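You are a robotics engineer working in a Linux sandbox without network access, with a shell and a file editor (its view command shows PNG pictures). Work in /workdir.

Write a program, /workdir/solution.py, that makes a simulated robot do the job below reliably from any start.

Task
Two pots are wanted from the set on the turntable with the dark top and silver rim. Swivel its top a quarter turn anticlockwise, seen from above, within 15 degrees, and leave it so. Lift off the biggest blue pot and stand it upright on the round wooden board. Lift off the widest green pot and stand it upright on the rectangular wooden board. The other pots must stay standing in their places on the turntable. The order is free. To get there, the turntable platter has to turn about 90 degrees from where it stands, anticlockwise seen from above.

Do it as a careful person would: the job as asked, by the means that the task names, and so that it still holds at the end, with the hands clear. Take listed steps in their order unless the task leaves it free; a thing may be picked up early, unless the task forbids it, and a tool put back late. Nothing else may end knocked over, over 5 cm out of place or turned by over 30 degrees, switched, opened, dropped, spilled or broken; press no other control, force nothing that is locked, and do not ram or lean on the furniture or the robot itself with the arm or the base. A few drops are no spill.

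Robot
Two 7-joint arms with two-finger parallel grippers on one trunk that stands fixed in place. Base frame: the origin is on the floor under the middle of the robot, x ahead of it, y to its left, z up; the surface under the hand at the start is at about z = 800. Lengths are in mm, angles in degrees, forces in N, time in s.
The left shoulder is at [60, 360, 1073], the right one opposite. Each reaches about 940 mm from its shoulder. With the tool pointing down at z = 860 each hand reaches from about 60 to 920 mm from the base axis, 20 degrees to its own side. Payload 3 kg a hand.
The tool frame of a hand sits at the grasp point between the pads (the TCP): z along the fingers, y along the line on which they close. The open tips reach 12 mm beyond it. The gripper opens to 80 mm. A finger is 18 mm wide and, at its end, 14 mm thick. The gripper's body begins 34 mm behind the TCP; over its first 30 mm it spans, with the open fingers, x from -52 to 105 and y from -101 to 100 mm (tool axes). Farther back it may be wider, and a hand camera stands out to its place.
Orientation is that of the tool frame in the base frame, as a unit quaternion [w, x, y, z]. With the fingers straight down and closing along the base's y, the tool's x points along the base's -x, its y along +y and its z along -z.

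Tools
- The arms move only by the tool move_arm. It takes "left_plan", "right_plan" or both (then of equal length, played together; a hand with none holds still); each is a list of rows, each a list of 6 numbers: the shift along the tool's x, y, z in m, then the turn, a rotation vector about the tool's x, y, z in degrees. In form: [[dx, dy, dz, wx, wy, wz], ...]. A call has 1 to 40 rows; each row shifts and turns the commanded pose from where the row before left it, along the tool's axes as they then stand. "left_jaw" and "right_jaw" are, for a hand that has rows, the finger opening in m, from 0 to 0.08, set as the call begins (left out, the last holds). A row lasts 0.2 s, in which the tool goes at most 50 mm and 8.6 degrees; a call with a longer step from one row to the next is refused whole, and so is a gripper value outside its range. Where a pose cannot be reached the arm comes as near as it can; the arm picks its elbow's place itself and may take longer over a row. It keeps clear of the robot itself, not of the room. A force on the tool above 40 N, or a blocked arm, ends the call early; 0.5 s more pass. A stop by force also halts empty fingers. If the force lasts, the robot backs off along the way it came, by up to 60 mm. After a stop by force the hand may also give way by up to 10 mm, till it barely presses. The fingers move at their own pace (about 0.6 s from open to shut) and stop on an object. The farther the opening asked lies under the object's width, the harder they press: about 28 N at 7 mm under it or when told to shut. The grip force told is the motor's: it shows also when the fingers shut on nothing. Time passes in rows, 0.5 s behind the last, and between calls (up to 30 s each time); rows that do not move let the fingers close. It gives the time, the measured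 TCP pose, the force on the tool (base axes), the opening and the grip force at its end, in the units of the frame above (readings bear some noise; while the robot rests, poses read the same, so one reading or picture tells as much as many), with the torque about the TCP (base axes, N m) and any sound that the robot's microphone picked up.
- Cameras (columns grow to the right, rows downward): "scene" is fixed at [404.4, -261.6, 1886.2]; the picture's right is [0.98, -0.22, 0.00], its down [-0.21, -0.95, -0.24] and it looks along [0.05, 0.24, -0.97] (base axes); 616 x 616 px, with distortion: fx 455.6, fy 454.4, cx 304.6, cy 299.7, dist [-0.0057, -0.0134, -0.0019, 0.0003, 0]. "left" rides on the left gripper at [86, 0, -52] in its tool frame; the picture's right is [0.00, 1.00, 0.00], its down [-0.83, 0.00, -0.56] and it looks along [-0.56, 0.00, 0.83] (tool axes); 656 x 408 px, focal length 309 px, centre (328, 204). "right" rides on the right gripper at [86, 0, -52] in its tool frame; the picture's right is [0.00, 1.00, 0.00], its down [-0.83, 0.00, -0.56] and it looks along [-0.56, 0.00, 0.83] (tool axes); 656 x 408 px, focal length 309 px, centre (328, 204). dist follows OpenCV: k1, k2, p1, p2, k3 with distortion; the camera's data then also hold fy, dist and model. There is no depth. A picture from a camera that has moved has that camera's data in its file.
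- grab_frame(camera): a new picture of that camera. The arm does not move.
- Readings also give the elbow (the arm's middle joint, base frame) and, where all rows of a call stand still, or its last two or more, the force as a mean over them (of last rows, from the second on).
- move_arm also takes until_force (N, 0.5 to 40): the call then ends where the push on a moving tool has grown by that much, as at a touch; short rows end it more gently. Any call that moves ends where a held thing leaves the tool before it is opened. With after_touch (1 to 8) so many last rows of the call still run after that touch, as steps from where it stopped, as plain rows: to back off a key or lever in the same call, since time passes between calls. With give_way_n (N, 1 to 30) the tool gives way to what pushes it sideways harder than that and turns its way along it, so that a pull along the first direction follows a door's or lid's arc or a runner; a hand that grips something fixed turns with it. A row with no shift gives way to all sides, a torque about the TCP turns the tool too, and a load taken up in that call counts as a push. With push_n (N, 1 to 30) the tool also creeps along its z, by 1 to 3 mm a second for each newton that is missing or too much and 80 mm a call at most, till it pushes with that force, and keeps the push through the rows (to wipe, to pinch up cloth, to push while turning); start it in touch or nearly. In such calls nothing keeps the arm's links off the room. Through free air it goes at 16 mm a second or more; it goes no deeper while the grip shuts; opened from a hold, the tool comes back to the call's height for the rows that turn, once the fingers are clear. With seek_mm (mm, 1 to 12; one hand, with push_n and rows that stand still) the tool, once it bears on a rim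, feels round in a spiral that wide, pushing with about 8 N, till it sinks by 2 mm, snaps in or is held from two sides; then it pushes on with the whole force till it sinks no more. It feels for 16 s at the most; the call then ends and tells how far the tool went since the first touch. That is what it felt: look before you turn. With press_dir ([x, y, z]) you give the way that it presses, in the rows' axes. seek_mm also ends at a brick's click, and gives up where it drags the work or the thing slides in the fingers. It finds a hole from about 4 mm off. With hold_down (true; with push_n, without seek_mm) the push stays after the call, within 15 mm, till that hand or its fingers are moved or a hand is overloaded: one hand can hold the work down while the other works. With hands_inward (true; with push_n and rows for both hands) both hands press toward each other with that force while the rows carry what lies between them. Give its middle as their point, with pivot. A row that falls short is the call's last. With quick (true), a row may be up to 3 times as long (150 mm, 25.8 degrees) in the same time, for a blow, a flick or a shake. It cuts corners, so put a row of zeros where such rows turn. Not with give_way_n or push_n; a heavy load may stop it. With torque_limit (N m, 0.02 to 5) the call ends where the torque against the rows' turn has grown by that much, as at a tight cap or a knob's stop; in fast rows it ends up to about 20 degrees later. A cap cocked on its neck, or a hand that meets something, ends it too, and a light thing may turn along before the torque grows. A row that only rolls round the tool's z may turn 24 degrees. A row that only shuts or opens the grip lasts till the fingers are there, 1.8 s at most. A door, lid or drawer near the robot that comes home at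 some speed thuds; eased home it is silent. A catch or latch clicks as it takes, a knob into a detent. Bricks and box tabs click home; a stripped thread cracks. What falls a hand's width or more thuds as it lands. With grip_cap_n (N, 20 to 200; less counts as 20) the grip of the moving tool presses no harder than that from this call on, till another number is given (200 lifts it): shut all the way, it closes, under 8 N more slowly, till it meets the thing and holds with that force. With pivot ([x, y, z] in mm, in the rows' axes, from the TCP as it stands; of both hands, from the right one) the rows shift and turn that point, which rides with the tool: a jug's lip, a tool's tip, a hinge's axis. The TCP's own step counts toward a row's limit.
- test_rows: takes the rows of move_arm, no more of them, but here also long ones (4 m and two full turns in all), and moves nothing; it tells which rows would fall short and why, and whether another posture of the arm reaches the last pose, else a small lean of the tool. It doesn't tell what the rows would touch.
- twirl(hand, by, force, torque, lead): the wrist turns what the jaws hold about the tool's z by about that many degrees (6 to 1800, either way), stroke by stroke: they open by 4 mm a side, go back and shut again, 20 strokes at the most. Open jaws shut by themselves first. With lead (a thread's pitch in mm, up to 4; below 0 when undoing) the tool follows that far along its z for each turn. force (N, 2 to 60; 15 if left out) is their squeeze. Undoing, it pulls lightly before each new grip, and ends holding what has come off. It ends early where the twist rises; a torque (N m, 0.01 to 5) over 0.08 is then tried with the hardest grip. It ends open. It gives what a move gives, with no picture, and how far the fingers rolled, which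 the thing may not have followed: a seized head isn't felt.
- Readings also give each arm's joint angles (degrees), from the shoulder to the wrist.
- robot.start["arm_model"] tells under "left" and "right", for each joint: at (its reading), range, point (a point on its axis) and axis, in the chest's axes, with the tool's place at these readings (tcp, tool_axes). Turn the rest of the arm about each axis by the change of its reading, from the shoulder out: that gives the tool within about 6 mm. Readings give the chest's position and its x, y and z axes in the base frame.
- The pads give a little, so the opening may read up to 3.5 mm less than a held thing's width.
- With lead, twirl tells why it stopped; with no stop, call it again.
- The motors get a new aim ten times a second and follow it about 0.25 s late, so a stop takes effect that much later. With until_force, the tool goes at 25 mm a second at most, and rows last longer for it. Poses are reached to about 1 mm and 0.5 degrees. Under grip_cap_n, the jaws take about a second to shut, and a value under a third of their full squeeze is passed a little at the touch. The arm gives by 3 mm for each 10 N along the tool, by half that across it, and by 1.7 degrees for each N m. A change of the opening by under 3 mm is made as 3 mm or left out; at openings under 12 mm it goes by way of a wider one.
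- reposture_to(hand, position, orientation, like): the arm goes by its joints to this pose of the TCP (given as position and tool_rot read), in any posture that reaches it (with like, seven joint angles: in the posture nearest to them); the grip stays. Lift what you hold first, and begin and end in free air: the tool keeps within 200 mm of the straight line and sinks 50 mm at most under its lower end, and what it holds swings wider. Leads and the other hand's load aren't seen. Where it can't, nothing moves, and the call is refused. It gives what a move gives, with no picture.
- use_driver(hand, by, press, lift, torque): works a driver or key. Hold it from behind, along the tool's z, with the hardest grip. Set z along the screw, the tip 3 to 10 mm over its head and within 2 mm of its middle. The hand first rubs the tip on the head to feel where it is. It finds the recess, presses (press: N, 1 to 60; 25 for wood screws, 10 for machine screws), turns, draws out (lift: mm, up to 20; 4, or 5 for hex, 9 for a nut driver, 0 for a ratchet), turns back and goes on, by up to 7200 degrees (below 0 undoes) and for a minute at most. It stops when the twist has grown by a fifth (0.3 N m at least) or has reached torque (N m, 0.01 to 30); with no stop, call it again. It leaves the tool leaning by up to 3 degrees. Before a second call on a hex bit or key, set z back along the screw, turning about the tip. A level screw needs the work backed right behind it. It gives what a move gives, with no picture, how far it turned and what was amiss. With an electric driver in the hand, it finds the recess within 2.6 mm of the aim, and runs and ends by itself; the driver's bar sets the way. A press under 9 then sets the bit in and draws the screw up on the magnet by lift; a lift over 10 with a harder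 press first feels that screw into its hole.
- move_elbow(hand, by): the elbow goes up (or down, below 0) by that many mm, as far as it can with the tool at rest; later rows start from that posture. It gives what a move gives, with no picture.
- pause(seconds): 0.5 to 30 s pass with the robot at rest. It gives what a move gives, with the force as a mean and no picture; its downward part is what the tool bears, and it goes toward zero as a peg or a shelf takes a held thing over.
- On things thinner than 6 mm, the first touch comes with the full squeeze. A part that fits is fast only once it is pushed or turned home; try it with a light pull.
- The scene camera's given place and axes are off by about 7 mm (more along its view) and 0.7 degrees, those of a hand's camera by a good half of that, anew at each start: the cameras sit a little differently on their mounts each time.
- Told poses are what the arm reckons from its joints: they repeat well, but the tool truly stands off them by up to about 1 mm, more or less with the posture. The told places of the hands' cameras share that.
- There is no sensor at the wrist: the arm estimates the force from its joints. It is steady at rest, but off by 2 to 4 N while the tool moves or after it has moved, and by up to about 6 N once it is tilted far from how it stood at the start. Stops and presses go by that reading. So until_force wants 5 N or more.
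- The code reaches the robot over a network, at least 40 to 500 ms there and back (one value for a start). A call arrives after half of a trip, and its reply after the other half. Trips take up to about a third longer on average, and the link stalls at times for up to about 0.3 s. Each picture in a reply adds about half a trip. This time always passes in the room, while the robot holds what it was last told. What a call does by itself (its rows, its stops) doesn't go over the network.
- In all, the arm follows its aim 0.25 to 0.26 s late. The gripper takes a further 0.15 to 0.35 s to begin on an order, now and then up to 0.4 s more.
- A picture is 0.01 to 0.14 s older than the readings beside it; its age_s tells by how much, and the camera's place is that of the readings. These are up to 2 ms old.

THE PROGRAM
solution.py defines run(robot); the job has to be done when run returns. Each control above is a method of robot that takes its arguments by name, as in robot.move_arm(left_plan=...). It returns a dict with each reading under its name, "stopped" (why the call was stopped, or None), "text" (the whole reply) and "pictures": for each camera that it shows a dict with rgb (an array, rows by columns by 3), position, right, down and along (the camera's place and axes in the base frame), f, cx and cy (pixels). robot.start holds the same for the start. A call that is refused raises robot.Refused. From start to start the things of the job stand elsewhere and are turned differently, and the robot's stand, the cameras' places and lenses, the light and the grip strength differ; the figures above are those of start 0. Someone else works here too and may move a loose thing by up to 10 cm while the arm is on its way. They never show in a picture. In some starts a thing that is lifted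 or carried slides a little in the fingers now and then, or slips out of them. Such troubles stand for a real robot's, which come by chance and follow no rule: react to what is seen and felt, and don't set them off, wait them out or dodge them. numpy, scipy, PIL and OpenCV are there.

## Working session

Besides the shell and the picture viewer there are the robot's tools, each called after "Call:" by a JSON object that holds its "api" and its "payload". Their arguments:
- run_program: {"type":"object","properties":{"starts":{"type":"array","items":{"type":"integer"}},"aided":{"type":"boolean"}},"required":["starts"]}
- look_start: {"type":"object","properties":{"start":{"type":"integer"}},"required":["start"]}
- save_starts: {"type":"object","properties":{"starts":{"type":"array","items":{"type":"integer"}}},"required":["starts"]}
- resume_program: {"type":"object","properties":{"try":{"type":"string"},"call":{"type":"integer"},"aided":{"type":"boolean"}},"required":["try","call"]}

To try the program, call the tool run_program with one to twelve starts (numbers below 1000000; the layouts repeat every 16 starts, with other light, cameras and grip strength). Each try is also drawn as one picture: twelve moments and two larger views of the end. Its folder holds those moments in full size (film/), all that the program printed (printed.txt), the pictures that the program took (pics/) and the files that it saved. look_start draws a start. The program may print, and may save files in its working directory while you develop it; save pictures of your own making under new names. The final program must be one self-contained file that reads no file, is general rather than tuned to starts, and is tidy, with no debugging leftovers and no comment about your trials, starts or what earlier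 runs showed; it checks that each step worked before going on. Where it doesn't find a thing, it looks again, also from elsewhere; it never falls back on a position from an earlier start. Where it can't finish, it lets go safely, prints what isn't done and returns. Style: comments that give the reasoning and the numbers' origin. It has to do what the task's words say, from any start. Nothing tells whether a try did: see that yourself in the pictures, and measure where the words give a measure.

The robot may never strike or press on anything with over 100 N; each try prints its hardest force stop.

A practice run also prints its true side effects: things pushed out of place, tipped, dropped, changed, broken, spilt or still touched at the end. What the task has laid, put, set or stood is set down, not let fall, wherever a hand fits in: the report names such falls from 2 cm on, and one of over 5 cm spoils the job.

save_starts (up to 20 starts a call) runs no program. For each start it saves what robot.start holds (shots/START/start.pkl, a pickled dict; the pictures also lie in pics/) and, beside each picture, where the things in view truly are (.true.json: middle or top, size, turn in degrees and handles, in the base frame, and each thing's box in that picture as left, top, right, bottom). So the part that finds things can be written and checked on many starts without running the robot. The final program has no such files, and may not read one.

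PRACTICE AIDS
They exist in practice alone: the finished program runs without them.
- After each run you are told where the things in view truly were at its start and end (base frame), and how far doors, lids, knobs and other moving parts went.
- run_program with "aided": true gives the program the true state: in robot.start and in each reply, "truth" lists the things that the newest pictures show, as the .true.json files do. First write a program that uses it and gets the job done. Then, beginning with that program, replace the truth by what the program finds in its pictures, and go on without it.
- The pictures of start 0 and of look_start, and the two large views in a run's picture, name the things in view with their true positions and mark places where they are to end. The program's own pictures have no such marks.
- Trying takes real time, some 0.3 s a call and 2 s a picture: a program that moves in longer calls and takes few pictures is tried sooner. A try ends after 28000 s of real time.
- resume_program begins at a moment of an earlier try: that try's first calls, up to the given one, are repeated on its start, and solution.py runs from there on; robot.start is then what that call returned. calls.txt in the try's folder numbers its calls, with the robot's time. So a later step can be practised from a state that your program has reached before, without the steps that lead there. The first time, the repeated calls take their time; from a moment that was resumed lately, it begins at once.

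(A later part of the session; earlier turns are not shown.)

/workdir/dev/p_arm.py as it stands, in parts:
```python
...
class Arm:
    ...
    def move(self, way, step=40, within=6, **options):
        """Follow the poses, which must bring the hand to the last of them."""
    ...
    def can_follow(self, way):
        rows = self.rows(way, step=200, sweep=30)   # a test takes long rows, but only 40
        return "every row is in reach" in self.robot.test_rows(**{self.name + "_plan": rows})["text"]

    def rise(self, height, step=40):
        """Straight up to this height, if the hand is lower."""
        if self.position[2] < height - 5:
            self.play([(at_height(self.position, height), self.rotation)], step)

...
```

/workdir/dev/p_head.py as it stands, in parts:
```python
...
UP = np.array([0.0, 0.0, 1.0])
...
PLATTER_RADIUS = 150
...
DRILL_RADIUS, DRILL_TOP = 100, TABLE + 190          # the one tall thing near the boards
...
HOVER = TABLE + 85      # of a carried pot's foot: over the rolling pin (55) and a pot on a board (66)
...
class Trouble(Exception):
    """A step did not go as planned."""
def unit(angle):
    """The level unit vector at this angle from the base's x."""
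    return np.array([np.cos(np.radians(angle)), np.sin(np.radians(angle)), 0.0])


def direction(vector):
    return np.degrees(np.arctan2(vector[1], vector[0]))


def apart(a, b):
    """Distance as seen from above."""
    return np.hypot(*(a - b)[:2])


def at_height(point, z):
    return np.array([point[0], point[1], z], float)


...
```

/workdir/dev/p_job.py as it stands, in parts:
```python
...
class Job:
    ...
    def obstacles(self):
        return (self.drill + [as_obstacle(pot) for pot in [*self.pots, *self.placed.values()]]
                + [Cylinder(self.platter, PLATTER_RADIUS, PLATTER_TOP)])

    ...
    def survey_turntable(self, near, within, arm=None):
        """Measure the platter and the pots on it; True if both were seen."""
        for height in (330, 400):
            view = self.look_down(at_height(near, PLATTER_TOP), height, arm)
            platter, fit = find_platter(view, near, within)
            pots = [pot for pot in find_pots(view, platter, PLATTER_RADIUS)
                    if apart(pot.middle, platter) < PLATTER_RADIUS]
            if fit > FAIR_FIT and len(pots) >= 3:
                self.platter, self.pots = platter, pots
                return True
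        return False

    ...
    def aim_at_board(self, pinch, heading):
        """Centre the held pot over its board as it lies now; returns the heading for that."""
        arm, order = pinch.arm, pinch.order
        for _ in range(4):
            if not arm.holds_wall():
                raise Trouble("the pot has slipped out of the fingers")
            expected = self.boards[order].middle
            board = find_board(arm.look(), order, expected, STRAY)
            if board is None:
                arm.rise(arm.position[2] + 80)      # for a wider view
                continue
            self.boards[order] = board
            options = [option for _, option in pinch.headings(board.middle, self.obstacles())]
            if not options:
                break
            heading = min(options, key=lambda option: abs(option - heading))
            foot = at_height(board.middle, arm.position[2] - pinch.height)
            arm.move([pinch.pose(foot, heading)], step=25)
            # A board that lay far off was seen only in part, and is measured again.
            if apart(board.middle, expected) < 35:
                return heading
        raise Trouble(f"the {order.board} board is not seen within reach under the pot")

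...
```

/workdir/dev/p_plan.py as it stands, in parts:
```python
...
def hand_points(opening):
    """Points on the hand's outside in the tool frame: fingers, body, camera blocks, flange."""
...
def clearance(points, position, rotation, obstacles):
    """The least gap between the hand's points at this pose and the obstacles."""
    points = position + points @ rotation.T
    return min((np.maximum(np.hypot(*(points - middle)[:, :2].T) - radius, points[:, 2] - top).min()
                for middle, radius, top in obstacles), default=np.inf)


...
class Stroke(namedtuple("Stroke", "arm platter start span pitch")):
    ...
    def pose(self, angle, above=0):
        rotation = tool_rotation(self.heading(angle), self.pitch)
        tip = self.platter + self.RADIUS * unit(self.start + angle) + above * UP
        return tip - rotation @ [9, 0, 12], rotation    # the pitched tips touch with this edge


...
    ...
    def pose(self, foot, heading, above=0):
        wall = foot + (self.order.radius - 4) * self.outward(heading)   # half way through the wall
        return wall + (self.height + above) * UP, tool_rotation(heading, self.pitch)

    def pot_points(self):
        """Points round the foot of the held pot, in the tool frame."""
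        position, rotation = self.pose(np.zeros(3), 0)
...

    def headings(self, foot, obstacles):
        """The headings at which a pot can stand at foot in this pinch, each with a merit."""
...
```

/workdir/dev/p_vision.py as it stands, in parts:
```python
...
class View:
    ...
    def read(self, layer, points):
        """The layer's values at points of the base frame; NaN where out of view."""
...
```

```bash
cd /workdir; cat dev/p_arm.py dev/p_plan.py
```

```text
# ---------------------------------------------------------------- moving

def tool_rotation(heading, pitch, roll=0):
    """Fingers down, their tips pitched toward heading; at roll 0 the camera is behind them."""
    return Rotation.from_euler("ZYZ", [heading, 180 - pitch, roll], degrees=True).as_matrix()


class Arm:
    """One arm, with absolute poses in place of the controller's relative rows."""

    def __init__(self, robot, name):
        self.robot, self.name = robot, name
        self.side = 1 if name == "left" else -1     # the right arm mirrors the left
        self.shoulder = SHOULDER * [1, self.side, 1]
        self.parked = False
        self.offsets = [camera_offset(robot.start["pictures"][name])]
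        self.note(robot.start)

    def note(self, reply):
        w, x, y, z = reply[self.name + "_tool_rot"]
        self.rotation = Rotation.from_quat([x, y, z, w]).as_matrix()
        self.position = np.array(reply[self.name + "_position"], float)
        self.opening = reply[self.name + "_grip_width"]

    def bearing(self, point):
        return direction(point - self.shoulder)

    def stretch(self, position, rotation):
        """Distance from shoulder to wrist: 719 is the straight arm, 212 the folded one.

        The wrist lies 207 behind the TCP and 88 beside the tool's axis.
        """
        reach = position - 207 * rotation[:, 2] - self.shoulder
        along = reach @ rotation[:, 2]
        return np.hypot(np.linalg.norm(reach - along * rotation[:, 2]) - 88, along)

    def rows(self, way, step, sweep=7):
        """Rows from the present pose through these (position, rotation) poses."""
        position, rotation, rows = self.position, self.rotation, []
        for goal, goal_rotation in way:
            turn = Rotation.from_matrix(rotation.T @ goal_rotation).as_rotvec(degrees=True)
            shift = goal - position
            count = int(np.ceil(max(np.linalg.norm(shift) / step, np.linalg.norm(turn) / sweep, 1)))
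            for _ in range(count):
                rows.append([*(rotation.T @ shift / count / 1000), *(turn / count)])
                rotation = rotation @ Rotation.from_rotvec(turn / count, degrees=True).as_matrix()
            position = goal
        return np.array(rows).tolist()

    def play(self, way, step=40, jaw=None, **options):
        """Follow the poses; returns why the move was stopped, or None."""
        self.parked = False
        if jaw is not None:
            options[self.name + "_jaw"] = jaw / 1000
        rows = self.rows(way, step)
        for first in range(0, len(rows), 40):
            reply = self.robot.move_arm(**{self.name + "_plan": rows[first:first + 40]}, **options)
            self.note(reply)
            if reply["stopped"]:
                return reply["stopped"]
        return None

    def move(self, way, step=40, within=6, **options):
        """Follow the poses, which must bring the hand to the last of them."""
        for _ in range(3):
            stopped = self.play(way, step, **options)
            if stopped:
                raise Trouble(f"the {self.name} arm was {stopped}")
            if np.linalg.norm(self.position - way[-1][0]) <= within:
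                return
            way = way[-1:]
        raise Trouble(f"the {self.name} arm fell short of its goal")

    def can_follow(self, way):
        rows = self.rows(way, step=200, sweep=30)   # a test takes long rows, but only 40
        return "every row is in reach" in self.robot.test_rows(**{self.name + "_plan": rows})["text"]

    def rise(self, height, step=40):
        """Straight up to this height, if the hand is lower."""
        if self.position[2] < height - 5:
            self.play([(at_height(self.position, height), self.rotation)], step)

    def withdraw(self):
        """Up to the travel height, and back a little if the arm is too stretched for that."""
        back = 80 if self.stretch(self.position, self.rotation) > 620 else 0
        goal = self.position - back * unit(self.bearing(self.position))
        self.play([(at_height(goal, max(goal[2], CRUISE)), self.rotation)])

    def travel(self, position, heading, pitch, roll=0):
        """Through free air to a pose, arriving with the elbow up.

        Under rows the elbow drifts until a joint meets its limit, so every
        long move goes by the joints and names the posture to end in.
        """
        self.parked = False
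        rotation = tool_rotation(heading, pitch, roll)
        bearing = self.bearing(position)
        like = [-self.side * bearing, 10, 0, 100, 0, 70 - pitch, self.side * (heading - bearing) - roll]
        x, y, z, w = Rotation.from_matrix(rotation).as_quat()
        try:
            reply = self.robot.reposture_to(hand=self.name, position=position.tolist(),
                                            orientation=[w, x, y, z], like=like)
        except self.robot.Refused:
            self.move([(position, rotation)], within=15)
            return
        self.note(reply)
        if reply["stopped"]:
            raise Trouble(f"the {self.name} arm was {reply['stopped']}")

    def park(self):
        """Out to the side, clear of the other arm and of the scene camera's view."""
        if not self.parked:
            self.rise(CRUISE)
            self.travel(self.shoulder + [270, 240 * self.side, 177], 0, 0)
            self.parked = True

    def grip(self, opening):
        self.play([(self.position, self.rotation)], jaw=opening)

    def ease_shut(self):
        """Shut in the gripper's smallest steps.

        The pads swing a pot square to them. At full speed that swing would
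        flick a neighbour across the smooth platter.
        """
        for opening in range(PINCH_OPENING - 6, -1, -3):
            self.grip(opening)

    def holds_wall(self):
        """A pot's wall is about 5 thick and reads more where it is curved or slanted."""
        return 2 < self.opening < 16

    def touch_down(self, lowest):
        """Lower the hand until something bears it; False if nothing does above lowest.

        The force is only estimated, so a touch counts once it is felt twice at one height.
        At 1.5 a row the arm runs on by 2 before it stops.
        """
        goal, rotation, felt = at_height(self.position, lowest), self.rotation, np.inf
        for _ in range(8):
            if not self.play([(goal, rotation)], step=1.5, until_force=5):
                return False
            if felt - self.position[2] < 1.5:
                return True
            felt = self.position[2]
        return False

    def look(self):
        """A new picture, its camera's place corrected by where the fingers show in it."""
        picture = dict(self.robot.grab_frame(camera=self.name)["pictures"][self.name])
        self.offsets.append(camera_offset(picture))
        picture["position"] = picture["position"] + np.median(self.offsets) * np.array(picture["right"])
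        return View(picture, on_hand=True)


# ---------------------------------------------------------------- planning

def hand_points(opening):
    """Points on the hand's outside in the tool frame: fingers, body, camera blocks, flange."""
    fingers = [(x, side * (opening / 2 + y), z) for x in (-9, 9) for side in (-1, 1)
               for y, z in ((0, 12), (14, 12), (14, -9), (20, -20), (26, -32))]
    body = [(x, y, z) for x in (-21, 21) for y in range(-100, 101, 10) for z in (-35, -100)]
    cameras = [(x, y, -46) for x in (-52, 70, 88, 105) for y in (-17, 0, 17)]
    flange = [55 * unit(a) - z * UP for a in range(0, 360, 45) for z in (120, 200)]
    return np.array(fingers + body + cameras + flange, float)


def clearance(points, position, rotation, obstacles):
    """The least gap between the hand's points at this pose and the obstacles."""
    points = position + points @ rotation.T
    return min((np.maximum(np.hypot(*(points - middle)[:, :2].T) - radius, points[:, 2] - top).min()
                for middle, radius, top in obstacles), default=np.inf)


def as_obstacle(pot):
    return Cylinder(pot.middle, pot.radius, pot.middle[2] + pot_height(pot.radius) / 2)


def strain(arm, position, rotation):
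    """A cost for poses near the ends of the arm's reach, where it tracks badly."""
    stretch = arm.stretch(position, rotation)
    return max(stretch - 690, 0) + 3 * max(stretch - 712, 0) + 0.25 * max(300 - stretch, 0)


class Stroke(namedtuple("Stroke", "arm platter start span pitch")):
    """A fingertip's drag along an arc on the platter, beginning at the angle start."""

    RADIUS = 128    # 15 inside the flat top's edge, for leverage and to stay clear of the pots

    def heading(self, angle):
        # Following the platter's turn by half keeps both the twist under the
        # fingertip and the reach small.
        midway = self.platter + self.RADIUS * unit(self.start + self.span / 2)
        return self.arm.bearing(midway) + (angle - self.span / 2) / 2

    def pose(self, angle, above=0):
        rotation = tool_rotation(self.heading(angle), self.pitch)
        tip = self.platter + self.RADIUS * unit(self.start + angle) + above * UP
        return tip - rotation @ [9, 0, 12], rotation    # the pitched tips touch with this edge


def plan_stroke(arms, platter, pots, span):
    """The stroke with most room and reach that turns the platter by span, or by half of it."""
    points = hand_points(0)

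    def judge(stroke):
        angles = np.linspace(0, stroke.span, 4)
        gap = min(clearance(points, *stroke.pose(angle), [
            as_obstacle(pot._replace(middle=turned(pot.middle, platter, angle))) for pot in pots])
            for angle in angles)
        effort = max(strain(stroke.arm, *stroke.pose(angle, 40)) for angle in angles)
        return min(gap, 15) - effort - 0.1 * stroke.pitch if gap > 5 and effort < 25 else -np.inf

    for part in (span, span / 2):
        stroke = max((Stroke(arm, platter, start, part, pitch) for arm in arms
                      for start in range(100, 261, 8) for pitch in (12, 20, 28)), key=judge)
        if judge(stroke) > -np.inf:
            return stroke
    raise Trouble("there is no free place on the platter within reach")


class Pinch(namedtuple("Pinch", "arm order side pitch")):
    """A grip on a pot's left (side 1) or right wall, one finger inside it.

    The pitch is about the closing line, so the pads stay upright like the wall.
    The same pinch at any heading holds the pot upright.
    """

    @property
    def height(self):
        """Of the TCP above the pot's foot.

        At 19 under the rim the pads lie on the upright belly of the wall;
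        a pitched hand stops earlier, with its body 4 above the rim.
        """
        pitch = np.radians(self.pitch)
        return POT_HEIGHT - min(19, 35 * np.cos(pitch) - 21 * np.sin(pitch) - 4)

    def outward(self, heading):
        return unit(heading + 90 * self.side)

    def pose(self, foot, heading, above=0):
        wall = foot + (self.order.radius - 4) * self.outward(heading)   # half way through the wall
        return wall + (self.height + above) * UP, tool_rotation(heading, self.pitch)

    def pot_points(self):
        """Points round the foot of the held pot, in the tool frame."""
        position, rotation = self.pose(np.zeros(3), 0)
        return (self.order.radius * np.array([unit(a) for a in range(0, 360, 30)]) - position) @ rotation

    def headings(self, foot, obstacles):
        """The headings at which a pot can stand at foot in this pinch, each with a merit."""
        points = hand_points(PINCH_OPENING)
        found = []
        # The last joint's range (-209 to 119) allows these turns off the arm's own line.
        for swing in range(-160, 61, 10):
            heading = self.arm.bearing(foot) + self.arm.side * swing
            effort = max(strain(self.arm, *self.pose(foot, heading, above)) for above in (0, 60))
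            if effort < 40:
                gap = clearance(points, *self.pose(foot, heading), obstacles)
                if gap > 2:
                    found.append((min(gap, 15) - effort - 0.04 * abs(swing), heading))
        return sorted(found, reverse=True)


def plan_pinch(arms, order, foot, goal, obstacles, failed):
    """The pinch and heading that best serve both to take the pot at foot and to stand it at goal."""
    plans = []
    for arm, side, pitch in itertools.product(arms, (1, -1), range(0, 41, 5)):
        pinch = Pinch(arm, order, side, pitch)
        take, put = pinch.headings(foot, obstacles), pinch.headings(goal, obstacles)
        if take and put:
            # Less pitch means a deeper, surer grip; one like a failed one is a worse bet.
            doubt = sum(other.arm is arm and other.side == side for other in failed)
            plans.append((take[0][0] + put[0][0] - 0.3 * pitch - 8 * doubt, pinch, take[0][1]))
    if not plans:
        raise Trouble(f"no grip on the {order.name} is free and within reach")
    return max(plans, key=lambda plan: plan[0])[1:]


def plan_carry(pinch, foot, heading, goal, platter, obstacles):
    """A way for the held pot from foot to above goal, as poses, and the heading it arrives with."""
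    if foot[2] > TABLE + 50:
        # Over the other pots, then off the platter on the robot's side.
        high = PLATTER_TOP + POT_HEIGHT + 12
        start = [at_height(foot, high), at_height(platter - (PLATTER_RADIUS + 70) * unit(0), high)]
    else:
        start = [at_height(foot, HOVER)]
    points = np.vstack([hand_points(0), pinch.pot_points()])
    # Low over the table, so that a slip is a short fall; over the top if something is in the way.
    for height, (_, arrival) in itertools.product((HOVER, DRILL_TOP + 20),
                                                  pinch.headings(goal, obstacles)[:6]):
        way = [pinch.pose(point, heading) for point in start]
        for part in np.linspace(0, 1, 11):
            point = start[-1] + part * (goal - start[-1])
            z = max(height, np.interp(part, (0, 0.3), (start[-1][2], height)))
            way.append(pinch.pose(at_height(point, z), heading + part * (arrival - heading)))
        if (all(clearance(points, *pose, obstacles) > 10 for pose in way[len(start):])
                and pinch.arm.can_follow(way)):
            return way, arrival
    raise Trouble("there is no free way to the board")


def shift_away(pot, others):
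    """A shift of up to 4, about the error of a pot's measured place, away from its close neighbours."""
    push = np.zeros(3)
    for other in others:
        gap = apart(pot.middle, other.middle) - pot.radius - other.radius
        push += np.interp(gap, (5, 20), (1, 0)) * unit(direction(pot.middle - other.middle))
    return 4 * push / max(np.linalg.norm(push), 1)
```

```bash
cd /workdir; cat dev/p_vision.py; cat dev/p_fault.py dev/fault.sh dev/build.sh dev/p_debug.py dev/lg.sh dev/sm.py; ls runs | tail -20
```

```text
# ---------------------------------------------------------------- seeing

class View:
    """One picture with its camera, reduced to the colours that matter."""

    def __init__(self, picture, on_hand=False):
        self.cam = picture
        self.origin = np.array(picture["position"], float)
        self.axes = np.array([picture[k] for k in ("right", "down", "along")], float)
        rgb = cv2.GaussianBlur(picture["rgb"].astype(np.float32), (0, 0), 0.7)
        # The table is the main pale grey thing in any view: dividing by its
        # colour takes out the camera's brightness and colour cast.
        high, low = rgb.max(2), rgb.min(2)
        pale = (high - low <= 0.25 * high) & (high < 250)
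        white = np.full(3, 180.0)
        if pale.any():
            white = np.maximum(np.median(rgb[pale & (high >= np.percentile(high[pale], 70))], 0), 60)
        r, g, b = np.moveaxis(rgb / white.astype(np.float32), 2, 0)
        self.light = np.log(0.1 + (r + g + b) / 3)
        # The glaze is lime (much green, no blue, red at most equal to green)
        # or cobalt. Wood is warm, but far less red than the drill.
        self.chroma = {"green": np.maximum(g - b - 2 * np.maximum(r - g, 0), 0),
                       "blue": np.maximum((b - np.maximum(r, g)) / (0.6 * b + 0.15) - 0.08, 0)}
        self.red = ((r > 1.9 * g) & (r > 1.9 * b) & (r > 0.3)).astype(np.float32)
        self.wood = np.clip(((r - b) / (r + b + 0.1) - 0.04) / 0.06, 0, 1) * (
            (r > 1.04 * g) & (g > 0.55 * r) & (r > 0.25))
        # Where a board can show at all: not behind a pot, nor in the rows
        # that the fingers reach into in a hand's picture.
        glazed = ndimage.binary_dilation(np.maximum(*self.chroma.values()) > GLAZED, iterations=3)
        self.open = 1 - ndimage.binary_fill_holes(glazed).astype(np.float32)
        if on_hand:
            self.open[-FINGER_ROWS:] = 0

    def read(self, layer, points):
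        """The layer's values at points of the base frame; NaN where out of view."""
        local = (points - self.origin) @ self.axes.T
        depth = np.maximum(local[..., 2], 1e-3)
        x, y = local[..., 0] / depth, local[..., 1] / depth
        if "dist" in self.cam:
            k1, k2, p1, p2, k3 = self.cam["dist"]
            s = np.minimum(x * x + y * y, 2.0)
            grow = 1 + s * (k1 + s * (k2 + s * k3))
            x, y = (x * grow + 2 * p1 * x * y + p2 * (s + 2 * x * x),
                    y * grow + 2 * p2 * x * y + p1 * (s + 2 * y * y))
        column = self.cam["cx"] + self.cam["f"] * x - 0.5
        row = self.cam["cy"] + self.cam.get("fy", self.cam["f"]) * y - 0.5
        return ndimage.map_coordinates(layer, [row, column], order=1, cval=np.nan)


def grid(middle, half, step):
    """Points of a level square round middle."""
    ticks = np.arange(-int(half / step), int(half / step) + 1) * step
    x, y = np.meshgrid(ticks, ticks, indexing="ij")
    return middle + np.stack([x, y, 0 * x], -1)


def find_platter(view, near, within):
    """The middle of the turntable's top, from the two edges of its silver rim."""
    rays = np.array([unit(a) for a in range(0, 360, 6)])

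    def fit(places, gap):
        score = 0
        for radius, below in PLATTER_EDGES:
            inner, outer = (view.read(view.light, places[:, None] + (radius + d) * rays - below * UP)
                            for d in (-gap, gap))
            # Polished metal is lighter or darker than its surround by turns.
            score = score + np.nan_to_num(np.minimum(abs(inner - outer) / 0.25, 1)).mean(1) / 2
        return score

    places = grid(np.array([*near[:2], PLATTER_TOP]), within, 6).reshape(-1, 3)
    best = places[np.argmax(fit(places, 5))]
    places = grid(best, 8, 1).reshape(-1, 3)
    score = fit(places, 2.5)
    return places[np.argmax(score)], score.max()


def outline_fit(view, colour, middles, radius, gap):
    """How well a pot at each of these middles explains the picture (up to 1).

    The glaze colour must end sharply along the pot's outline. The pots' mirror
    images in the platter have the same hue, but they are dimmer and blurred.
    """
    sight = middles - view.origin
    distance = np.linalg.norm(sight, axis=1)[:, None, None]
    sight = sight[:, None] / distance
    across = np.cross(sight, view.axes[1])
    across /= np.linalg.norm(across, axis=2, keepdims=True)
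    angles = np.linspace(0, 2 * np.pi, 36, endpoint=False)[:, None]
    lean = np.minimum(0.9 * radius / distance, 0.9)
    normals = np.sqrt(1 - lean ** 2) * (np.cos(angles) * across
                                        + np.sin(angles) * np.cross(sight, across)) - lean * sight
    # The outline point for a normal lies on the ring that stands out most along it.
    rise, flat = normals[..., 2], normals * (1 - UP)
    spread = np.linalg.norm(flat, axis=2) + 1e-6
    heights, radii = (POT_PROFILE[:, 0] - 0.5) * pot_height(radius), POT_PROFILE[:, 1] * radius
    ring = np.argmax(spread[..., None] * radii + rise[..., None] * heights, 2)
    edge = middles[:, None] + flat * (radii[ring] / spread)[..., None] + heights[ring][..., None] * UP
    inner = view.read(view.chroma[colour], edge - gap * normals)
    outer = view.read(view.chroma[colour], edge + gap * normals)
    return np.nan_to_num(np.clip((inner - outer) / (0.6 * inner + 0.1), -0.3, 1)).mean(1)


def refine_pot(view, pot, within, gaps=(2, 4, 6)):
    """The same upright pot, placed anew in this picture.

    Thrown pots are a few mm out of round, so the outline is tried at several widths.
    """
    middle = pot.middle
    for half, step, widths in ((within, 3, (5,)), (5, 1, gaps)):
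        places = grid(middle, half, step).reshape(-1, 3)
        score = np.mean([outline_fit(view, pot.colour, places, pot.radius, gap) for gap in widths], 0)
        middle = places[np.argmax(score)]
    return pot._replace(middle=middle, fit=score.max())


def find_pots(view, near, within):
    """All upright pots that stand on the level of near, with their sizes."""
    candidates = []
    for colour in view.chroma:
        for radius in POT_RADII:
            places = grid(near + UP * pot_height(radius) / 2, within, 5)
            score = np.zeros(places.shape[:2])
            # A pot's inside can be black, so look for its glaze as far out as its wall.
            glazed = view.read(view.chroma[colour], places) > GLAZED
            tinted = ndimage.uniform_filter(glazed.astype(float), int(2 * radius / 5)) > 0.08
            score[tinted] = outline_fit(view, colour, places[tinted], radius, gap=4)
            for peak in np.argwhere((score == ndimage.maximum_filter(score, 7)) & (score > 0.25)):
                # A narrow outline tells neighbouring sizes apart.
                candidates.append(refine_pot(view, Pot(colour, places[tuple(peak)], radius, 0), 0, (2.5,)))
    pots = []
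    for pot in sorted(candidates, key=lambda pot: -pot.fit):
        if pot.fit > FAIR_FIT and all(
                apart(pot.middle, other.middle) > 0.75 * (pot.radius + other.radius) for other in pots):
            pots.append(pot)
    return pots


def camera_offset(picture):
    """How far a hand camera sits beside its told place, along the tool's y.

    The two fingers mirror each other about the tool's middle plane, so the
    column about which their edges match tells where that plane really lies.
    """
    grey = cv2.GaussianBlur(picture["rgb"].astype(np.float32).mean(2), (0, 0), 1.0)
    strip = np.log(grey[-FINGER_ROWS:] + 20)
    edges = np.minimum(np.hypot(*np.gradient(strip)), 0.1)
    edges -= cv2.GaussianBlur(edges, (0, 0), 6)
    match = signal.fftconvolve(edges, edges, axes=1).sum(0)
    shifts = np.arange(len(match)) / 2 + 0.5 - picture["cx"]
    shift = shifts[np.argmax(np.where(abs(shifts) < 35, match, -np.inf))]
    return -shift * FINGER_DEPTH / picture["f"]


def board_mask(order, yaw, offsets, margin=0):
    """Which of these offsets from its middle lie on the board, grown by margin."""
    length, width = np.array(order.board_size) / 2 + margin
    if order.board == "round":
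        return np.hypot(offsets[..., 0], offsets[..., 1]) <= length
    return (abs(offsets @ unit(yaw)) <= length) & (abs(offsets @ unit(yaw + 90)) <= width)


def find_board(view, order, near, within):
    """The board of this shape, or None. Part of it may be out of view or behind a pot."""
    step = 4
    places = grid(at_height(near, order.board_top), within + 180, step)
    known = view.read(view.open, places) > 0.9
    wood = np.nan_to_num(view.read(view.wood, places)) * known
    offsets = grid(np.zeros(3), 180, step)
    away = np.linalg.norm(places - at_height(near, order.board_top), axis=2)
    best, best_score = None, 0
    for yaw in [0] if order.board == "round" else range(0, 180, 3):
        shape = board_mask(order, yaw, offsets)
        border = board_mask(order, yaw, offsets, 20) & ~shape
        inside, seen, spill = (signal.fftconvolve(layer, mask.astype(float), "same") for layer, mask
                               in ((wood, shape), (known.astype(float), shape), (wood, border)))
        # Wood inside counts for a place; table inside and wood just outside count
        # against it. Of places that the view cannot tell apart, the nearest wins.
        score = np.where(away <= within, 2 * inside - seen - spill - 0.1 * away, 0)
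        peak = np.unravel_index(np.argmax(score), score.shape)
        if score[peak] > best_score and seen[peak] > 0.2 * shape.sum():
            best_score = score[peak]
            best = Board(places[peak], yaw, inside[peak] / (seen[peak] + spill[peak]))
    # The one board's outline laid on the other overlaps it by 0.7 at best.
    return best if best and best.fit > 0.78 else None


def find_drill(view):
    """The drill as an obstacle, by its red shell; an empty list if it is not in view."""
    places = grid(WORKPLACE + 110 * UP, WORK_RADIUS, 5)     # half way up its shell
    red = ndimage.uniform_filter(np.nan_to_num(view.read(view.red, places)), 21)
    if red.max() < 0.15:
        return []
    return [Cylinder(places[np.unravel_index(np.argmax(red), red.shape)], DRILL_RADIUS, DRILL_TOP)]


def turn_between(before, after):
    """How far the platter has turned, from the lines that join the pots on it.

    Each line votes for the angle to every later line of its length between like
    pots. The pattern is irregular, so one angle wins even if a pot is gone or moved.
    """
    def alike(a, b):
        return a.colour == b.colour and abs(a.radius - b.radius) < 8

    angles = np.arange(-90, 270, 0.5)
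    votes = np.zeros(len(angles))
    for a, b in itertools.combinations(before, 2):
        for c, d in itertools.permutations(after, 2):
            if alike(a, c) and alike(b, d):
                miss = turned(b.middle, a.middle, angles) - a.middle - (d.middle - c.middle)
                votes += np.exp(-0.5 * (np.hypot(miss[:, 0], miss[:, 1]) / 8) ** 2)
    if votes.max() < 2:
        raise Trouble("the pots on the turntable could not be matched to tell its turn")
    return angles[np.argmax(votes)]




# FAULT INJECTION (test only)
KEYS={0: (457, 252, 1139), 1: (481, 228, 1152), 2: (517, 193, 1145), 3: (559, 329, 1086), 4: (586, 220, 1102), 5: (490, 176, 1168), 6: (576, 336, 1091), 7: (557, 349, 1166), 8: (479, 268, 1181), 9: (640, 233, 1181), 10: (595, 337, 1140), 11: (569, 305, 1194), 12: (464, 274, 1091), 13: (549, 229, 1180), 14: (530, 298, 1137), 15: (553, 178, 1183)}
PLAN=FAULTS
_Job=Job
class FJob(_Job):
    def __init__(s,r):
        super().__init__(r); k=tuple(round(x) for x in r.start['left_position'])
        s.f=dict(PLAN.get([n for n in KEYS if KEYS[n]==k][0],{})); L('FAULTS',s.f); print('faults',s.f)
        for a in s.arms:
            def mv(way,step=40,a=a,orig=a.move,**o):
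                f=s.f.get(s.cur) if hasattr(s,'cur') else None
                if f and f[0]=='slip' and a.holds_wall() and ((f[1]<0 and step==12) or (f[1]>=0 and step==30)):
                    del s.f[s.cur]
                    orig([(a.position-f[1]*UP,a.rotation)] if f[1]<0 else way[:f[1]+1],step)
                    L('DROP'); a.grip(f[2]); a.grip(0); raise Trouble('injected slip')
                return orig(way,step,**o)
            a.move=mv
    def deliver(s,o): s.cur=o.colour; return super().deliver(o)
    def search_board(s,o):
        super().search_board(o); f=s.f.get(o.colour)
        if f and f[0]=='board': del s.f[o.colour]; s.boards[o]=s.boards[o]._replace(middle=s.boards[o].middle+[f[1],f[2],0])
    def locate(s,o):
        p=super().locate(o); f=s.f.get(o.colour)
        if f and f[0]=='pot': del s.f[o.colour]; p=p._replace(middle=p.middle+[f[1],f[2],0])
        return p
    def aim_at_board(s,p,h):
        f=s.f.get(s.cur)
        if f and f[0]=='back': del s.f[s.cur]; raise Trouble('injected')
        return super().aim_at_board(p,h)
def run(robot):
    FJob(Spy(robot)).run()
cd /workdir; bash dev/build.sh dbg; echo "FAULTS=$1" >> solution.py; cat dev/p_fault.py >> solution.py
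cd /workdir/dev; cat p_head.py p_vision.py p_arm.py p_plan.py p_job.py > ../solution.py
[ "$1" = dbg ] && cat p_debug.py >> ../solution.py
python3 -m py_compile ../solution.py; rm -rf ../__pycache__


# DEBUG
import pickle, traceback, time
np.set_printoptions(precision=1,suppress=True,linewidth=200)
_log=open('log.txt','w')
def L(*a): print(*a,file=_log,flush=True)
def _short(x):
    if isinstance(x,Arm): return x.name
    if isinstance(x,Order): return x.colour
    if isinstance(x,View): return 'view'
    if isinstance(x,Pot): return '%s%.0f@%s:%.2f'%(x.colour[0],x.radius,x.middle,x.fit)
    if isinstance(x,(tuple,list)): return '('+' '.join(_short(y) for y in x)+')'
    if isinstance(x,(float,np.floating)): return '%.2f'%x
    return str(x)
def _wrap(n):
    f=globals()[n]
    def g(*a,**k):
        t=time.process_time(); r=f(*a,**k); L(' ',n,'%.1fs'%(time.process_time()-t),_short(r)); return r
    globals()[n]=g
for _n in 'find_platter find_pots find_board find_drill turn_between plan_stroke plan_pinch'.split(): _wrap(_n)
_rp=refine_pot
def refine_pot(view,pot,within,*a):
    r=_rp(view,pot,within,*a)
    if within: L('  refine',_short(r))
    return r
class Spy:
    def __init__(s,r): s._r=r; s.start=r.start; s.Refused=r.Refused; s.n=0
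    def __getattr__(s,n):
        f=getattr(s._r,n)
        def g(**k):
            try: r=f(**k)
            except s._r.Refused as e: L('REFUSED',n,e); raise
            s.n+=1
            h=k.get('hand') or ('left' if 'left_plan' in k else 'right')
            who=[fr.name for fr in traceback.extract_stack()[:-1] if fr.name not in('run','attempt','g','play','move','<genexpr>')][-3:]
            if n=='grab_frame':
                L(s.n,'PIC',k['camera'],'/'.join(who),[(t['name'][:5],t['centre'],t.get('tilt',t.get('now'))) for t in r.get('truth',[]) if 'centre' in t and t['name'][:5] in('large','wide ','turnt','clay ') or t['name']=='wooden bat'] or '')
                pickle.dump(r,open('%03d_%s.pkl'%(s.n,k['camera']),'wb'))
            elif n=='test_rows': L(s.n,'test',r['text'][:150].replace('\n',' '))
            elif who[-2:]==['ease_shut','grip'] and k[h+'_jaw']>0: pass
            else: L(s.n,r['clock'],'/'.join(who),h[0],r[h+'_position'],'F',r[h+'_wrist_force'],'w',r[h+'_grip_width'],'q',[round(q) for q in r[h+'_joint angles']],(r['stopped'] or '')[:110],[l for l in r['text'].split('\n') if 'sound' in l or 'heard' in l] or '')
            return r
        return g
def run(robot):
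    Job(Spy(robot)).run()
#!/bin/bash
# compact log view: lg.sh run [from] [to]
sed -e 's/<module>\///' -e "s/('turnt', \[[0-9., -]*851.0\], 0)//" -e 's/stopped in row \([0-9]*\) ([a-z]* hand): the force on the tool changed by as much as was asked.*/TOUCH\1/' -e 's/\.0\([],]\)/\1/g' -e "s/[',]//g" runs/$1/log.txt | awk -v a=${2:-0} -v b=${3:-999} '/^[0-9]/{n=$1} n>=a&&n<=b' | cut -c1-230
# one-line summaries of the steps in logs
import sys,glob,re
for d in sorted(glob.glob('/workdir/runs/'+sys.argv[1])):
    L=open(d+'/log.txt').read().split('\n'); out=[]; cur=''
    for i,l in enumerate(L):
        m=re.match(r'\d+ PIC \w+ (\S+)',l)
        if m: cur=m.group(1).split('/')[-2]; 
        if m and cur in('drag','let_go'): out.append('|'+cur)
        if l.startswith('  refine') and cur in('drag','approach','let_go'): out.append(l.split(':')[-1] if cur!='approach' else re.sub(r'[ .]+',' ',l.split('@')[1].split(']')[0][1:]).strip().rsplit(' ',1)[0]+':'+l.split(':')[-1])
        if l.startswith('  find_platter') and cur=='drag': out.append('pl'+l.split('s ',1)[1])
        if l.startswith('  plan_pinch'): out.append('\n    '+l.split('s ',1)[1])
        if l.startswith('  plan_stroke'): out.append(l.split('s ',1)[1])
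        if l.startswith('  turn_between'): out.append('T'+l.split()[-1])
        if 'ease_shut' in l: out.append('w'+re.search(r' w (\S+)',l).group(1))
        if 'stopped' in l and 'as much as was asked' not in l or 'REFUSED' in l or ('test' in l and 'every row' not in l): out.append('\n  !! '+l[:260]+'\n')
    print(d.split('/')[-1],' '.join(out))
011_start29
012_start16
012_start17
012_start18
012_start24
012_start28
012_start29
013_start19
013_start20
013_start21
013_start25
013_start26
013_start27
013_start30
013_start39
014_start0
014_start10
014_start11
014_start3
014_start9
```

```bash
cd /workdir; python3 - <<'E'
import re
p=open('dev/p_plan.py').read()
old=p[p.index("    def pot_points(self):"):p.index("    def headings(self")]
new='''    def points(self):
        """Points on the shut hand and round the foot of the held pot, in the tool frame."""
        position, rotation = self.pose(np.zeros(3), 0)
        ring = self.order.radius * np.array([unit(a) for a in range(0, 360, 30)])
        return np.vstack([hand_points(0), (ring - position) @ rotation])

'''
p=p.replace(old,new)
old=p[p.index("    else:\n        start = [at_height(foot, HOVER)]"):p.index("def shift_away")]
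new='''    else:
        # On the table it may stand under the platter's edge, so it comes out before it rises.
        distance = max(apart(foot, platter), PLATTER_RADIUS + pinch.order.radius + 25)
        free = platter + distance * unit(direction(foot - platter))
        start = [foot + 25 * UP, at_height(free, foot[2] + 25), at_height(free, HOVER)]
    points = pinch.points()
    # Low over the table, so that a slip is a short fall; over the top if something is in the way.
    for height, (_, arrival) in itertools.product((HOVER, DRILL_TOP + 20),
                                                  pinch.headings(goal, obstacles)[:6]):
        crossing = []
        for part in np.linspace(0, 1, 11):
            point = start[-1] + part * (goal - start[-1])
            z = np.interp(part, (0, 0.3), (max(start[-1][2], height), height))
            crossing.append(pinch.pose(at_height(point, z), heading + part * (arrival - heading)))
        way = [*(pinch.pose(point, heading) for point in start), *crossing,
               pinch.pose(at_height(goal, HOVER), arrival)]
        if all(clearance(points, *pose, obstacles) > 10 for pose in crossing) and pinch.arm.can_follow(way):
            return way, arrival
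    raise Trouble("there is no free way to the board")


'''
p=p.replace(old,new)
open('dev/p_plan.py','w').write(p)

j=open('dev/p_job.py').read()
old=j[j.index("            if board is None:\n                arm.rise("):j.index("            # A board that lay far off")]
new='''            if board is None:
                # The picture begins at the fingers' line, so the wider view is from farther back.
                back = arm.position - 40 * (unit(heading) + arm.rotation[:, 2]), arm.rotation
                if clearance(pinch.points(), *back, self.obstacles()) < 10:
                    break
                arm.move([back], step=25)
                continue
            self.boards[order] = board
            options = [option for _, option in pinch.headings(board.middle, self.obstacles())]
            if not options:
                break
            heading = min(options, key=lambda option: abs(option - heading))
            arm.move([pinch.pose(at_height(board.middle, HOVER), heading)], step=25)
'''
j=j.replace(old,new)
open('dev/p_job.py','w').write(j)
E
bash dev/lg.sh 014_start10 60 135; python3 dev/sm.py '013*' | cut -c1-260
```

```text
60 126.3 aim_at_board/aim_at_board/mv l [342.1 -194.3 919.8] F [-0.2 -1.4 -2.4] w 5.9 q [46 24 18 111 -10 47 3]  
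61 128.1 transfer/set_down/mv l [342.7 -194.2 867] F [0 0.8 -1.3] w 5.9 q [48 29 15 111 -11 41 4]  
62 132.8 transfer/set_down/touch_down l [344 -194.3 844.1] F [0.8 -0.2 -1.6] w 5.9 q [48 32 15 111 -12 39 4] TOUCH19
63 134.2 transfer/set_down/touch_down l [343.8 -194.4 844.1] F [0.2 -0.9 -1.7] w 5.9 q [48 32 15 111 -12 39 4] TOUCH3
64 135.4 set_down/let_go/grip l [343.8 -194.4 844.1] F [0.1 -1.5 -1.8] w 14.7 q [48 32 15 111 -12 39 4]  
65 136.8 set_down/let_go/grip l [343.8 -194.3 844.1] F [0.2 -1.3 -2.1] w 43.8 q [48 32 15 111 -12 39 4]  
66 139.4 set_down/let_go/rise l [343.6 -194.3 913.9] F [0.2 -1.7 0.3] w 43.8 q [47 24 17 111 -9 46 2]  
67 PIC left set_down/let_go/look [(turnt [830 0 919] 89.5) (large [310 -209 835] 0) (woode [312 -208 804] 0) (wide  [847 106 952] 0) (clay  [360 203 806] 0)]
  refine b38@[ 313. -211.  835.]:0.90
68 141.6 deliver/transfer/rise l [342.7 -194 963.7] F [1 -0.1 -3.2] w 43.8 q [46 20 18 109 -7 52 1]  
69 143.2 deliver/transfer/withdraw l [342.5 -193.7 1101] F [0.4 0 -1.6] w 43.8 q [45 12 20 99 -4 69 -1]  
70 146.7 make_room/park/travel l [329.6 599.6 1250.4] F [1 -1.6 -1.8] w 43.8 q [-40 -35 -1 126 -1 89 -41]  
71 150.8 on_board/look_down/travel r [464.8 -115.2 1147.5] F [-1.1 -0.4 -1.3] w 80.1 q [51 -16 -18 124 -5 72 -176]  
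72 PIC right on_board/look_down/look [(turnt [830 0 919] 89.5) (large [310 -209 835] 0) (woode [312 -208 804] 0) (wide  [847 106 952] 0)]
  find_board 0.0s ([ 312. -212.  808.] 0 0.88)
  find_pots 0.0s (b34@[ 304.  -212.   829.5]:0.69)
  refine b38@[ 309. -213.  835.]:0.65
73 155.4 views/park/travel r [330.4 -600.1 1250.4] F [0.3 0.1 0.2] w 80.1 q [-40 -35 -2 126 -1 89 -41]  
74 PIC scene search_board/search_board/views [(turnt [830 0 919] 89.5) (large [310 -209 835] 0) (woode [312 -208 804] 0) (wide  [847 106 952] 0)]
  find_board 0.5s ([356. 184. 812.] 99 0.97)
75 160.5 survey_turntable/look_down/travel r [738.4 -44.4 1155.8] F [-3.8 -0.8 0.5] w 80.1 q [14 16 12 105 -9 12 -174]  
76 PIC right survey_turntable/look_down/look [(turnt [830 0 919] 89.5) (large [310 -209 835] 0) (woode [312 -208 804] 0) (wide  [847 106 952] 0)]
  find_platter 0.0s ([829.  -1. 925.] 0.64)
  find_pots 0.2s (g31@[777. -19. 947.]:1.00 g25@[893.  -25.  942.8]:0.91 g48@[841. 106. 952.]:0.86 b28@[848.  -66.  944.9]:0.84 b28@[899.  -85.  944.9]:0.82)
  plan_pinch 0.2s ((left green 1 15) -8.02)
77 165.4 make_room/park/travel r [329.3 -599.6 1250] F [-0.5 -0.2 -1.2] w 80.1 q [-39 -35 -2 126 -1 89 -41]  
78 168.9 transfer/approach/travel l [785 159.9 1100.4] F [0.2 0.1 -0.2] w 43.8 q [18 28 -3 79 -1 58 8]  
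79 171.3 transfer/approach/mv l [823.6 152.3 1047.1] F [0.3 0.4 0.1] w 29.7 q [17 39 -2 70 0 56 8]  
80 PIC left transfer/approach/look [(turnt [830 0 919] 89.5) (large [310 -209 835] 0) (woode [312 -208 804] 0) (wide  [847 106 952] 0)]
  refine g48@[851. 106. 952.]:0.98
81 173.2 transfer/approach/mv l [856.7 150.1 1002.5] F [0.1 -1.7 0.1] w 29.7 q [16 50 -2 58 0 58 7]  
82 PIC left transfer/approach/look [(turnt [830 0 919] 89.5) (large [310 -209 835] 0) (woode [312 -208 804] 0) (wide  [847 106 952] 0)]
  refine g48@[852. 106. 952.]:0.90
83 test every row is in reach
84 177.0 transfer/take/mv l [857.5 150 959.4] F [-0.2 -1.1 0.4] w 29.7 q [16 52 -2 60 0 53 8]  
85 177.9 deliver/transfer/take l [857.6 150.1 960.8] F [0.9 -0.7 0.6] w 29.7 q [16 52 -2 60 0 54 7]  
94 191.4 take/ease_shut/grip l [857.2 149.5 962.9] F [1.1 -0.9 0.6] w 5.6 q [16 52 -2 59 1 54 7]  
95 193.3 deliver/transfer/mv l [857.4 150.1 1025.2] F [-0.4 -0.3 -2.5] w 5.6 q [16 50 -2 54 0 61 7]  
96 195.9 deliver/transfer/mv l [615.6 43.5 1024.3] F [1.7 -0.7 -2.6] w 5.6 q [31 12 -1 115 -9 39 29]  
DROP
97 197.7 transfer/mv/grip l [615.5 42.5 1025.1] F [0.9 -1.1 1.2] w 60.5 q [31 12 -1 114 -9 40 29]  [heard: thud]
98 199.3 transfer/mv/grip l [615.5 42.5 1024.9] F [0.9 -1.1 1.3] w 0.0 q [31 12 -1 114 -9 40 29]  
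99 200.7 deliver/transfer/grip l [615.5 42.5 1024.9] F [0.8 -1.2 1.1] w 30.1 q [31 12 -1 114 -9 40 29]  
100 202.4 deliver/transfer/rise l [615.5 42.5 1074.5] F [1.2 -1.7 -1] w 30.1 q [31 9 0 111 -8 46 28]  
101 203.5 deliver/transfer/withdraw l [615.8 42.5 1100.3] F [1.2 -0.2 0] w 30.1 q [31 8 0 109 -8 50 28]  
102 209.3 on_board/look_down/travel l [507 94.7 1148] F [1.4 -0.7 -0.8] w 30.1 q [43 -8 -11 116 -1 72 -179]  
103 211.1 on_board/look_down/grip l [507 94.7 1147.9] F [1.5 -0.5 -0.7] w 79.8 q [43 -8 -11 116 -1 72 -179]  
104 PIC left on_board/look_down/look [(turnt [830 0 919] 90.2) (large [310 -209 835] 0) (woode [312 -208 804] 0) (wide  [677 50 827] 0) (clay  [360 203 806] 0)]
  find_board 0.1s ([360. 200. 812.] 99 0.97)
  find_pots 0.0s ()
105 213.2 on_board/look_down/travel l [552.4 97.6 1209.9] F [0.2 -1.1 -1.6] w 79.8 q [41 -1 -13 99 0 82 -180]  
106 PIC left on_board/look_down/look [(turnt [830 0 919] 90.2) (large [310 -209 835] 0) (woode [312 -208 804] 0) (wide  [677 50 827] 0)]
  find_board 0.1s ([360. 200. 812.] 99 0.97)
  find_pots 0.0s ()
107 218.0 views/park/travel l [329.7 600 1250.3] F [0 -0.6 -1.7] w 79.8 q [-40 -35 -1 126 -1 89 -41]  
108 PIC scene search_board/search_board/views [(turnt [830 0 919] 90.2) (large [310 -209 835] 0) (woode [312 -208 804] 0) (wide  [677 50 827] 0)]
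  find_board 0.6s ([356. 184. 812.] 99 0.97)
109 223.3 survey_turntable/look_down/travel r [737.6 -43.2 1156.4] F [-3.5 -0.1 1.7] w 80.1 q [15 16 10 105 -9 12 -174]  
110 PIC right survey_turntable/look_down/look [(turnt [830 0 919] 90.2) (large [310 -209 835] 0) (woode [312 -208 804] 0) (wide  [677 50 827] 0)]
  find_platter 0.0s ([830.  -1. 925.] 0.65)
  find_pots 0.1s (g31@[778. -20. 947.]:1.00 g25@[893.  -24.  942.8]:0.91 b28@[849.  -66.  944.9]:0.84 b28@[900.  -84.  944.9]:0.82)
111 227.9 make_room/park/travel r [329.8 -599.8 1249.3] F [-1 -0.2 0.1] w 80.1 q [-39 -35 -2 126 -1 89 -40]  
112 232.2 survey_turntable/look_down/travel l [738 41.4 1156.7] F [1.2 0.3 2.2] w 79.8 q [15 16 11 105 -9 11 -174]  
113 PIC left survey_turntable/look_down/look [(turnt [830 0 919] 90.2) (large [310 -209 835] 0) (woode [312 -208 804] 0) (wide  [677 50 827] 0)]
  find_platter 0.0s ([828.   2. 925.] 0.84)
  find_pots 0.1s (g31@[781. -14. 947.]:1.00 g25@[893.  -19.  942.8]:0.91 b28@[899.  -75.  944.9]:0.77 b28@[850.  -59.  944.9]:0.74 g34@[698.   47.  949.5]:0.50)
114 236.8 make_room/park/travel l [329.8 599.9 1249.6] F [-0.9 0 0.7] w 79.8 q [-39 -35 -2 125 -1 89 -40]  
115 240.8 survey_turntable/look_down/travel r [736.6 -41.2 1156] F [-2.2 1.1 -0.4] w 80.1 q [14 16 11 105 -10 11 -172]  
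116 PIC right survey_turntable/look_down/look [(turnt [830 0 919] 90.2) (large [310 -209 835] 0) (woode [312 -208 804] 0) (wide  [677 50 827] 0)]
  find_platter 0.0s ([829.  -1. 925.] 0.66)
  find_pots 0.1s (g31@[777. -19. 947.]:1.00 g25@[893.  -24.  942.8]:0.90 b28@[849.  -66.  944.9]:0.84 b28@[900.  -84.  944.9]:0.80)
117 245.5 views/park/travel r [330 -600.6 1250.1] F [-1.3 0.1 -1.9] w 80.1 q [-39 -35 -2 125 -1 89 -40]  
118 PIC scene locate/locate/views [(turnt [830 0 919] 90.2) (large [310 -209 835] 0) (woode [312 -208 804] 0) (wide  [677 50 827] 0)]
  find_pots 0.3s (g34@[781.  -45.  829.5]:0.91 g28@[908.  -52.  824.9]:0.88 b31@[856. -97. 827.]:0.79 b34@[ 299.  -224.   829.5]:0.77 b31@[ 913. -117.  827.]:0.76 g48@[668.  31. 832.]:0.58)
  refine g48@[666.  32. 827.]:0.59
119 250.4 locate/look_down/travel l [635.5 48.5 1109.7] F [0.6 0.4 0.5] w 79.8 q [10 4 19 120 -3 24 -178]  
120 PIC left locate/look_down/look [(turnt [830 0 919] 90.2) (large [310 -209 835] 0) (woode [312 -208 804] 0) (wide  [677 50 827] 0) (clay  [360 203 806] 0)]
  find_pots 0.1s (g48@[674.  50. 832.]:0.61)
  refine g48@[674.  51. 827.]:0.61
  plan_pinch 0.2s ((right green 1 40) 3.80)
121 255.3 make_room/park/travel l [329.7 600 1250.3] F [-0.4 -0.5 -1.3] w 79.8 q [-39 -35 -2 126 -1 89 -41]  
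122 259.7 transfer/approach/travel r [573.9 89.2 1099.9] F [-2.7 -0.6 0.3] w 80.1 q [78 13 -36 112 -35 32 67]  
123 261.4 transfer/approach/mv r [612.8 91.1 913.6] F [-2.8 0.8 0.5] w 30.4 q [72 37 -36 109 -35 10 76]  
124 PIC right transfer/approach/look [(turnt [830 0 919] 90.2) (large [310 -209 835] 0) (woode [312 -208 804] 0) (wide  [677 50 827] 0)  (clay  [360 203 806] 0)]
  refine g48@[678.  49. 827.]:0.85
125 263.5 transfer/approach/mv r [675.4 94.6 886.5] F [-3.1 0.9 -0.7] w 30.4 q [60 45 -27 97 -30 12 68]  
126 PIC right transfer/approach/look [(turnt [830 0 919] 90.2) (large [310 -209 835] 0) (woode [312 -208 804] 0) (wide  [677 50 827] 0)  (clay  [360 203 806] 0)]
  refine g48@[684.  49. 827.]:0.65
127 test every row is in reach
128 267.2 transfer/take/mv r [675.1 92.3 844.2] F [-2.9 2.3 0.8] w 30.4 q [61 51 -30 95 -30 8 72]  
129 268.2 deliver/transfer/take r [674.6 93.9 844.9] F [-2.4 1.4 0.4] w 30.4 q [61 51 -30 95 -30 8 72]  
013_start19 T0.00 (right [879.   0. 925.] 164 90.00 20) |drag 0.54 0.30 0.20 0.76 0.75 0.51 T88.50 
    ((left 38 1 5) 5.48) 782 30:0.83 780 29:0.75 w5.6 |let_go 0.90 
    ((left 48.50 1 20) 0.27) 851 73:0.83 850 74:0.74 w6.2 |let_go 0.87 T87.50 T87.50
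013_start20 T0.00 (right [833.  -6. 925.] 164 90.00 20) |drag 0.69 0.31 0.24 0.86 0.65 0.73 T90.50 
    ((left 38 -1 0) -26.84) 727 28:0.93 726 27:0.83 w6.1 |let_go 0.98 
    ((right 48.50 1 25) 60.50) 794 73:0.94 794 73:0.94 w9.0 |let_go 0.92 T90.00 T90.00
013_start21 T0.00 (right [879.  -2. 925.] 156 90.00 20) |drag 0.30 0.41 0.40 0.75 0.54 0.57 T89.50 
    ((left 38 1 0) 35.06) 777 27:0.88 777 26:0.79 w5.0 |let_go 0.90 
    ((left 48.50 1 20) -10.01) 846 74:0.79 846 75:0.77 w5.5 |let_go 0.86 T89.50 T89.50
013_start25 T0.00 (right [830. -48. 925.] 164 90.00 20) |drag 0.30 0.57 0.28 0.83 0.70 0.66 T90.00 
    ((left 38 -1 0) -39.88) 726 -24:0.94 727 -22:0.83 w6.2 |let_go 0.94 
    ((right 48.50 1 15) 47.65) 793 21:0.94 792 22:0.92 w7.4 |let_go 0.95 T93.50 T93.50
013_start26 T0.00 (right [829.   3. 925.] 148 90.00 12) |drag 0.38 0.45 0.51 0.68 0.35 0.50 T90.50 
    ((left 38 1 0) -26.53) 727 28:0.85 727 29:0.71 w6.5 |let_go 0.81 
    ((left 48.50 1 15) -7.84) 847 106:0.95 845 106:0.80 w6.3 |let_go 0.91 T91.00 T91.00
013_start27 T0.00 (right [832.  49. 925.] 172 90.00 20) |drag 0.60 0.22 0.56 0.77 0.70 0.75 T90.00 
    ((left 38 1 0) -23.23) 726 79:0.91 726 80:0.82 w6.3 |let_go 0.97 
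    ((left 48.50 1 20) -15.88) 860 137:0.90 859 138:0.89 w7.0 |let_go 0.99 T91.00 T91.00
013_start30 T0.00 (right [883.  -2. 925.] 164 90.00 20) |drag 0.52 0.26 0.31 0.75 0.76 0.64 T91.50 
    ((left 38 1 5) 4.83) 775 22:0.93 776 24:0.87 w5.8 |let_go 0.97 
    ((left 48.50 1 20) -9.95) 847 71:0.77 847 72:0.76 w5.8 |let_go 0.82 T90.50 T90.50
013_start39 T0.00 (right [879.  47. 925.] 156 90.00 28) |drag 0.52 0.34 0.17 0.72 0.59 0.37 T89.50 
    ((left 38 1 0) 8.47) 777 79:0.93 777 80:0.87 w5.2 |let_go 0.99 
    ((left 48.50 1 15) -6.65) 851 126:0.84 854 125:0.80 w5.9 |let_go 0.87 T87.00 T87.00
```

```bash
cd /workdir; python3 - <<'E'
j=open('dev/p_job.py').read()
j=j.replace("if apart(pot.middle, platter) < PLATTER_RADIUS]","if apart(pot.middle, platter) + pot.radius / 2 < PLATTER_RADIUS]")
open('dev/p_job.py','w').write(j)
E
bash dev/fault.sh "{10:{'green':('slip',0,60)}, 5:{'blue':('slip',1,50),'green':('board',95,0)}, 13:{'blue':('board',70,70),'green':('slip',-30,60)}, 7:{'blue':('slip',3,50),'green':('slip',8,60)}}"; cat dev/p_fault.py | sed -n 14,20p
```

```text
                if f and f[0]=='slip' and a.holds_wall() and ((f[1]<0 and step==12) or (f[1]>=0 and step==30)):
                    del s.f[s.cur]
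                    orig([(a.position-f[1]*UP,a.rotation)] if f[1]<0 else way[:f[1]+1],step)
                    L('DROP'); a.grip(f[2]); a.grip(0); raise Trouble('injected slip')
                return orig(way,step,**o)
            a.move=mv
    def deliver(s,o): s.cur=o.colour; return super().deliver(o)
```

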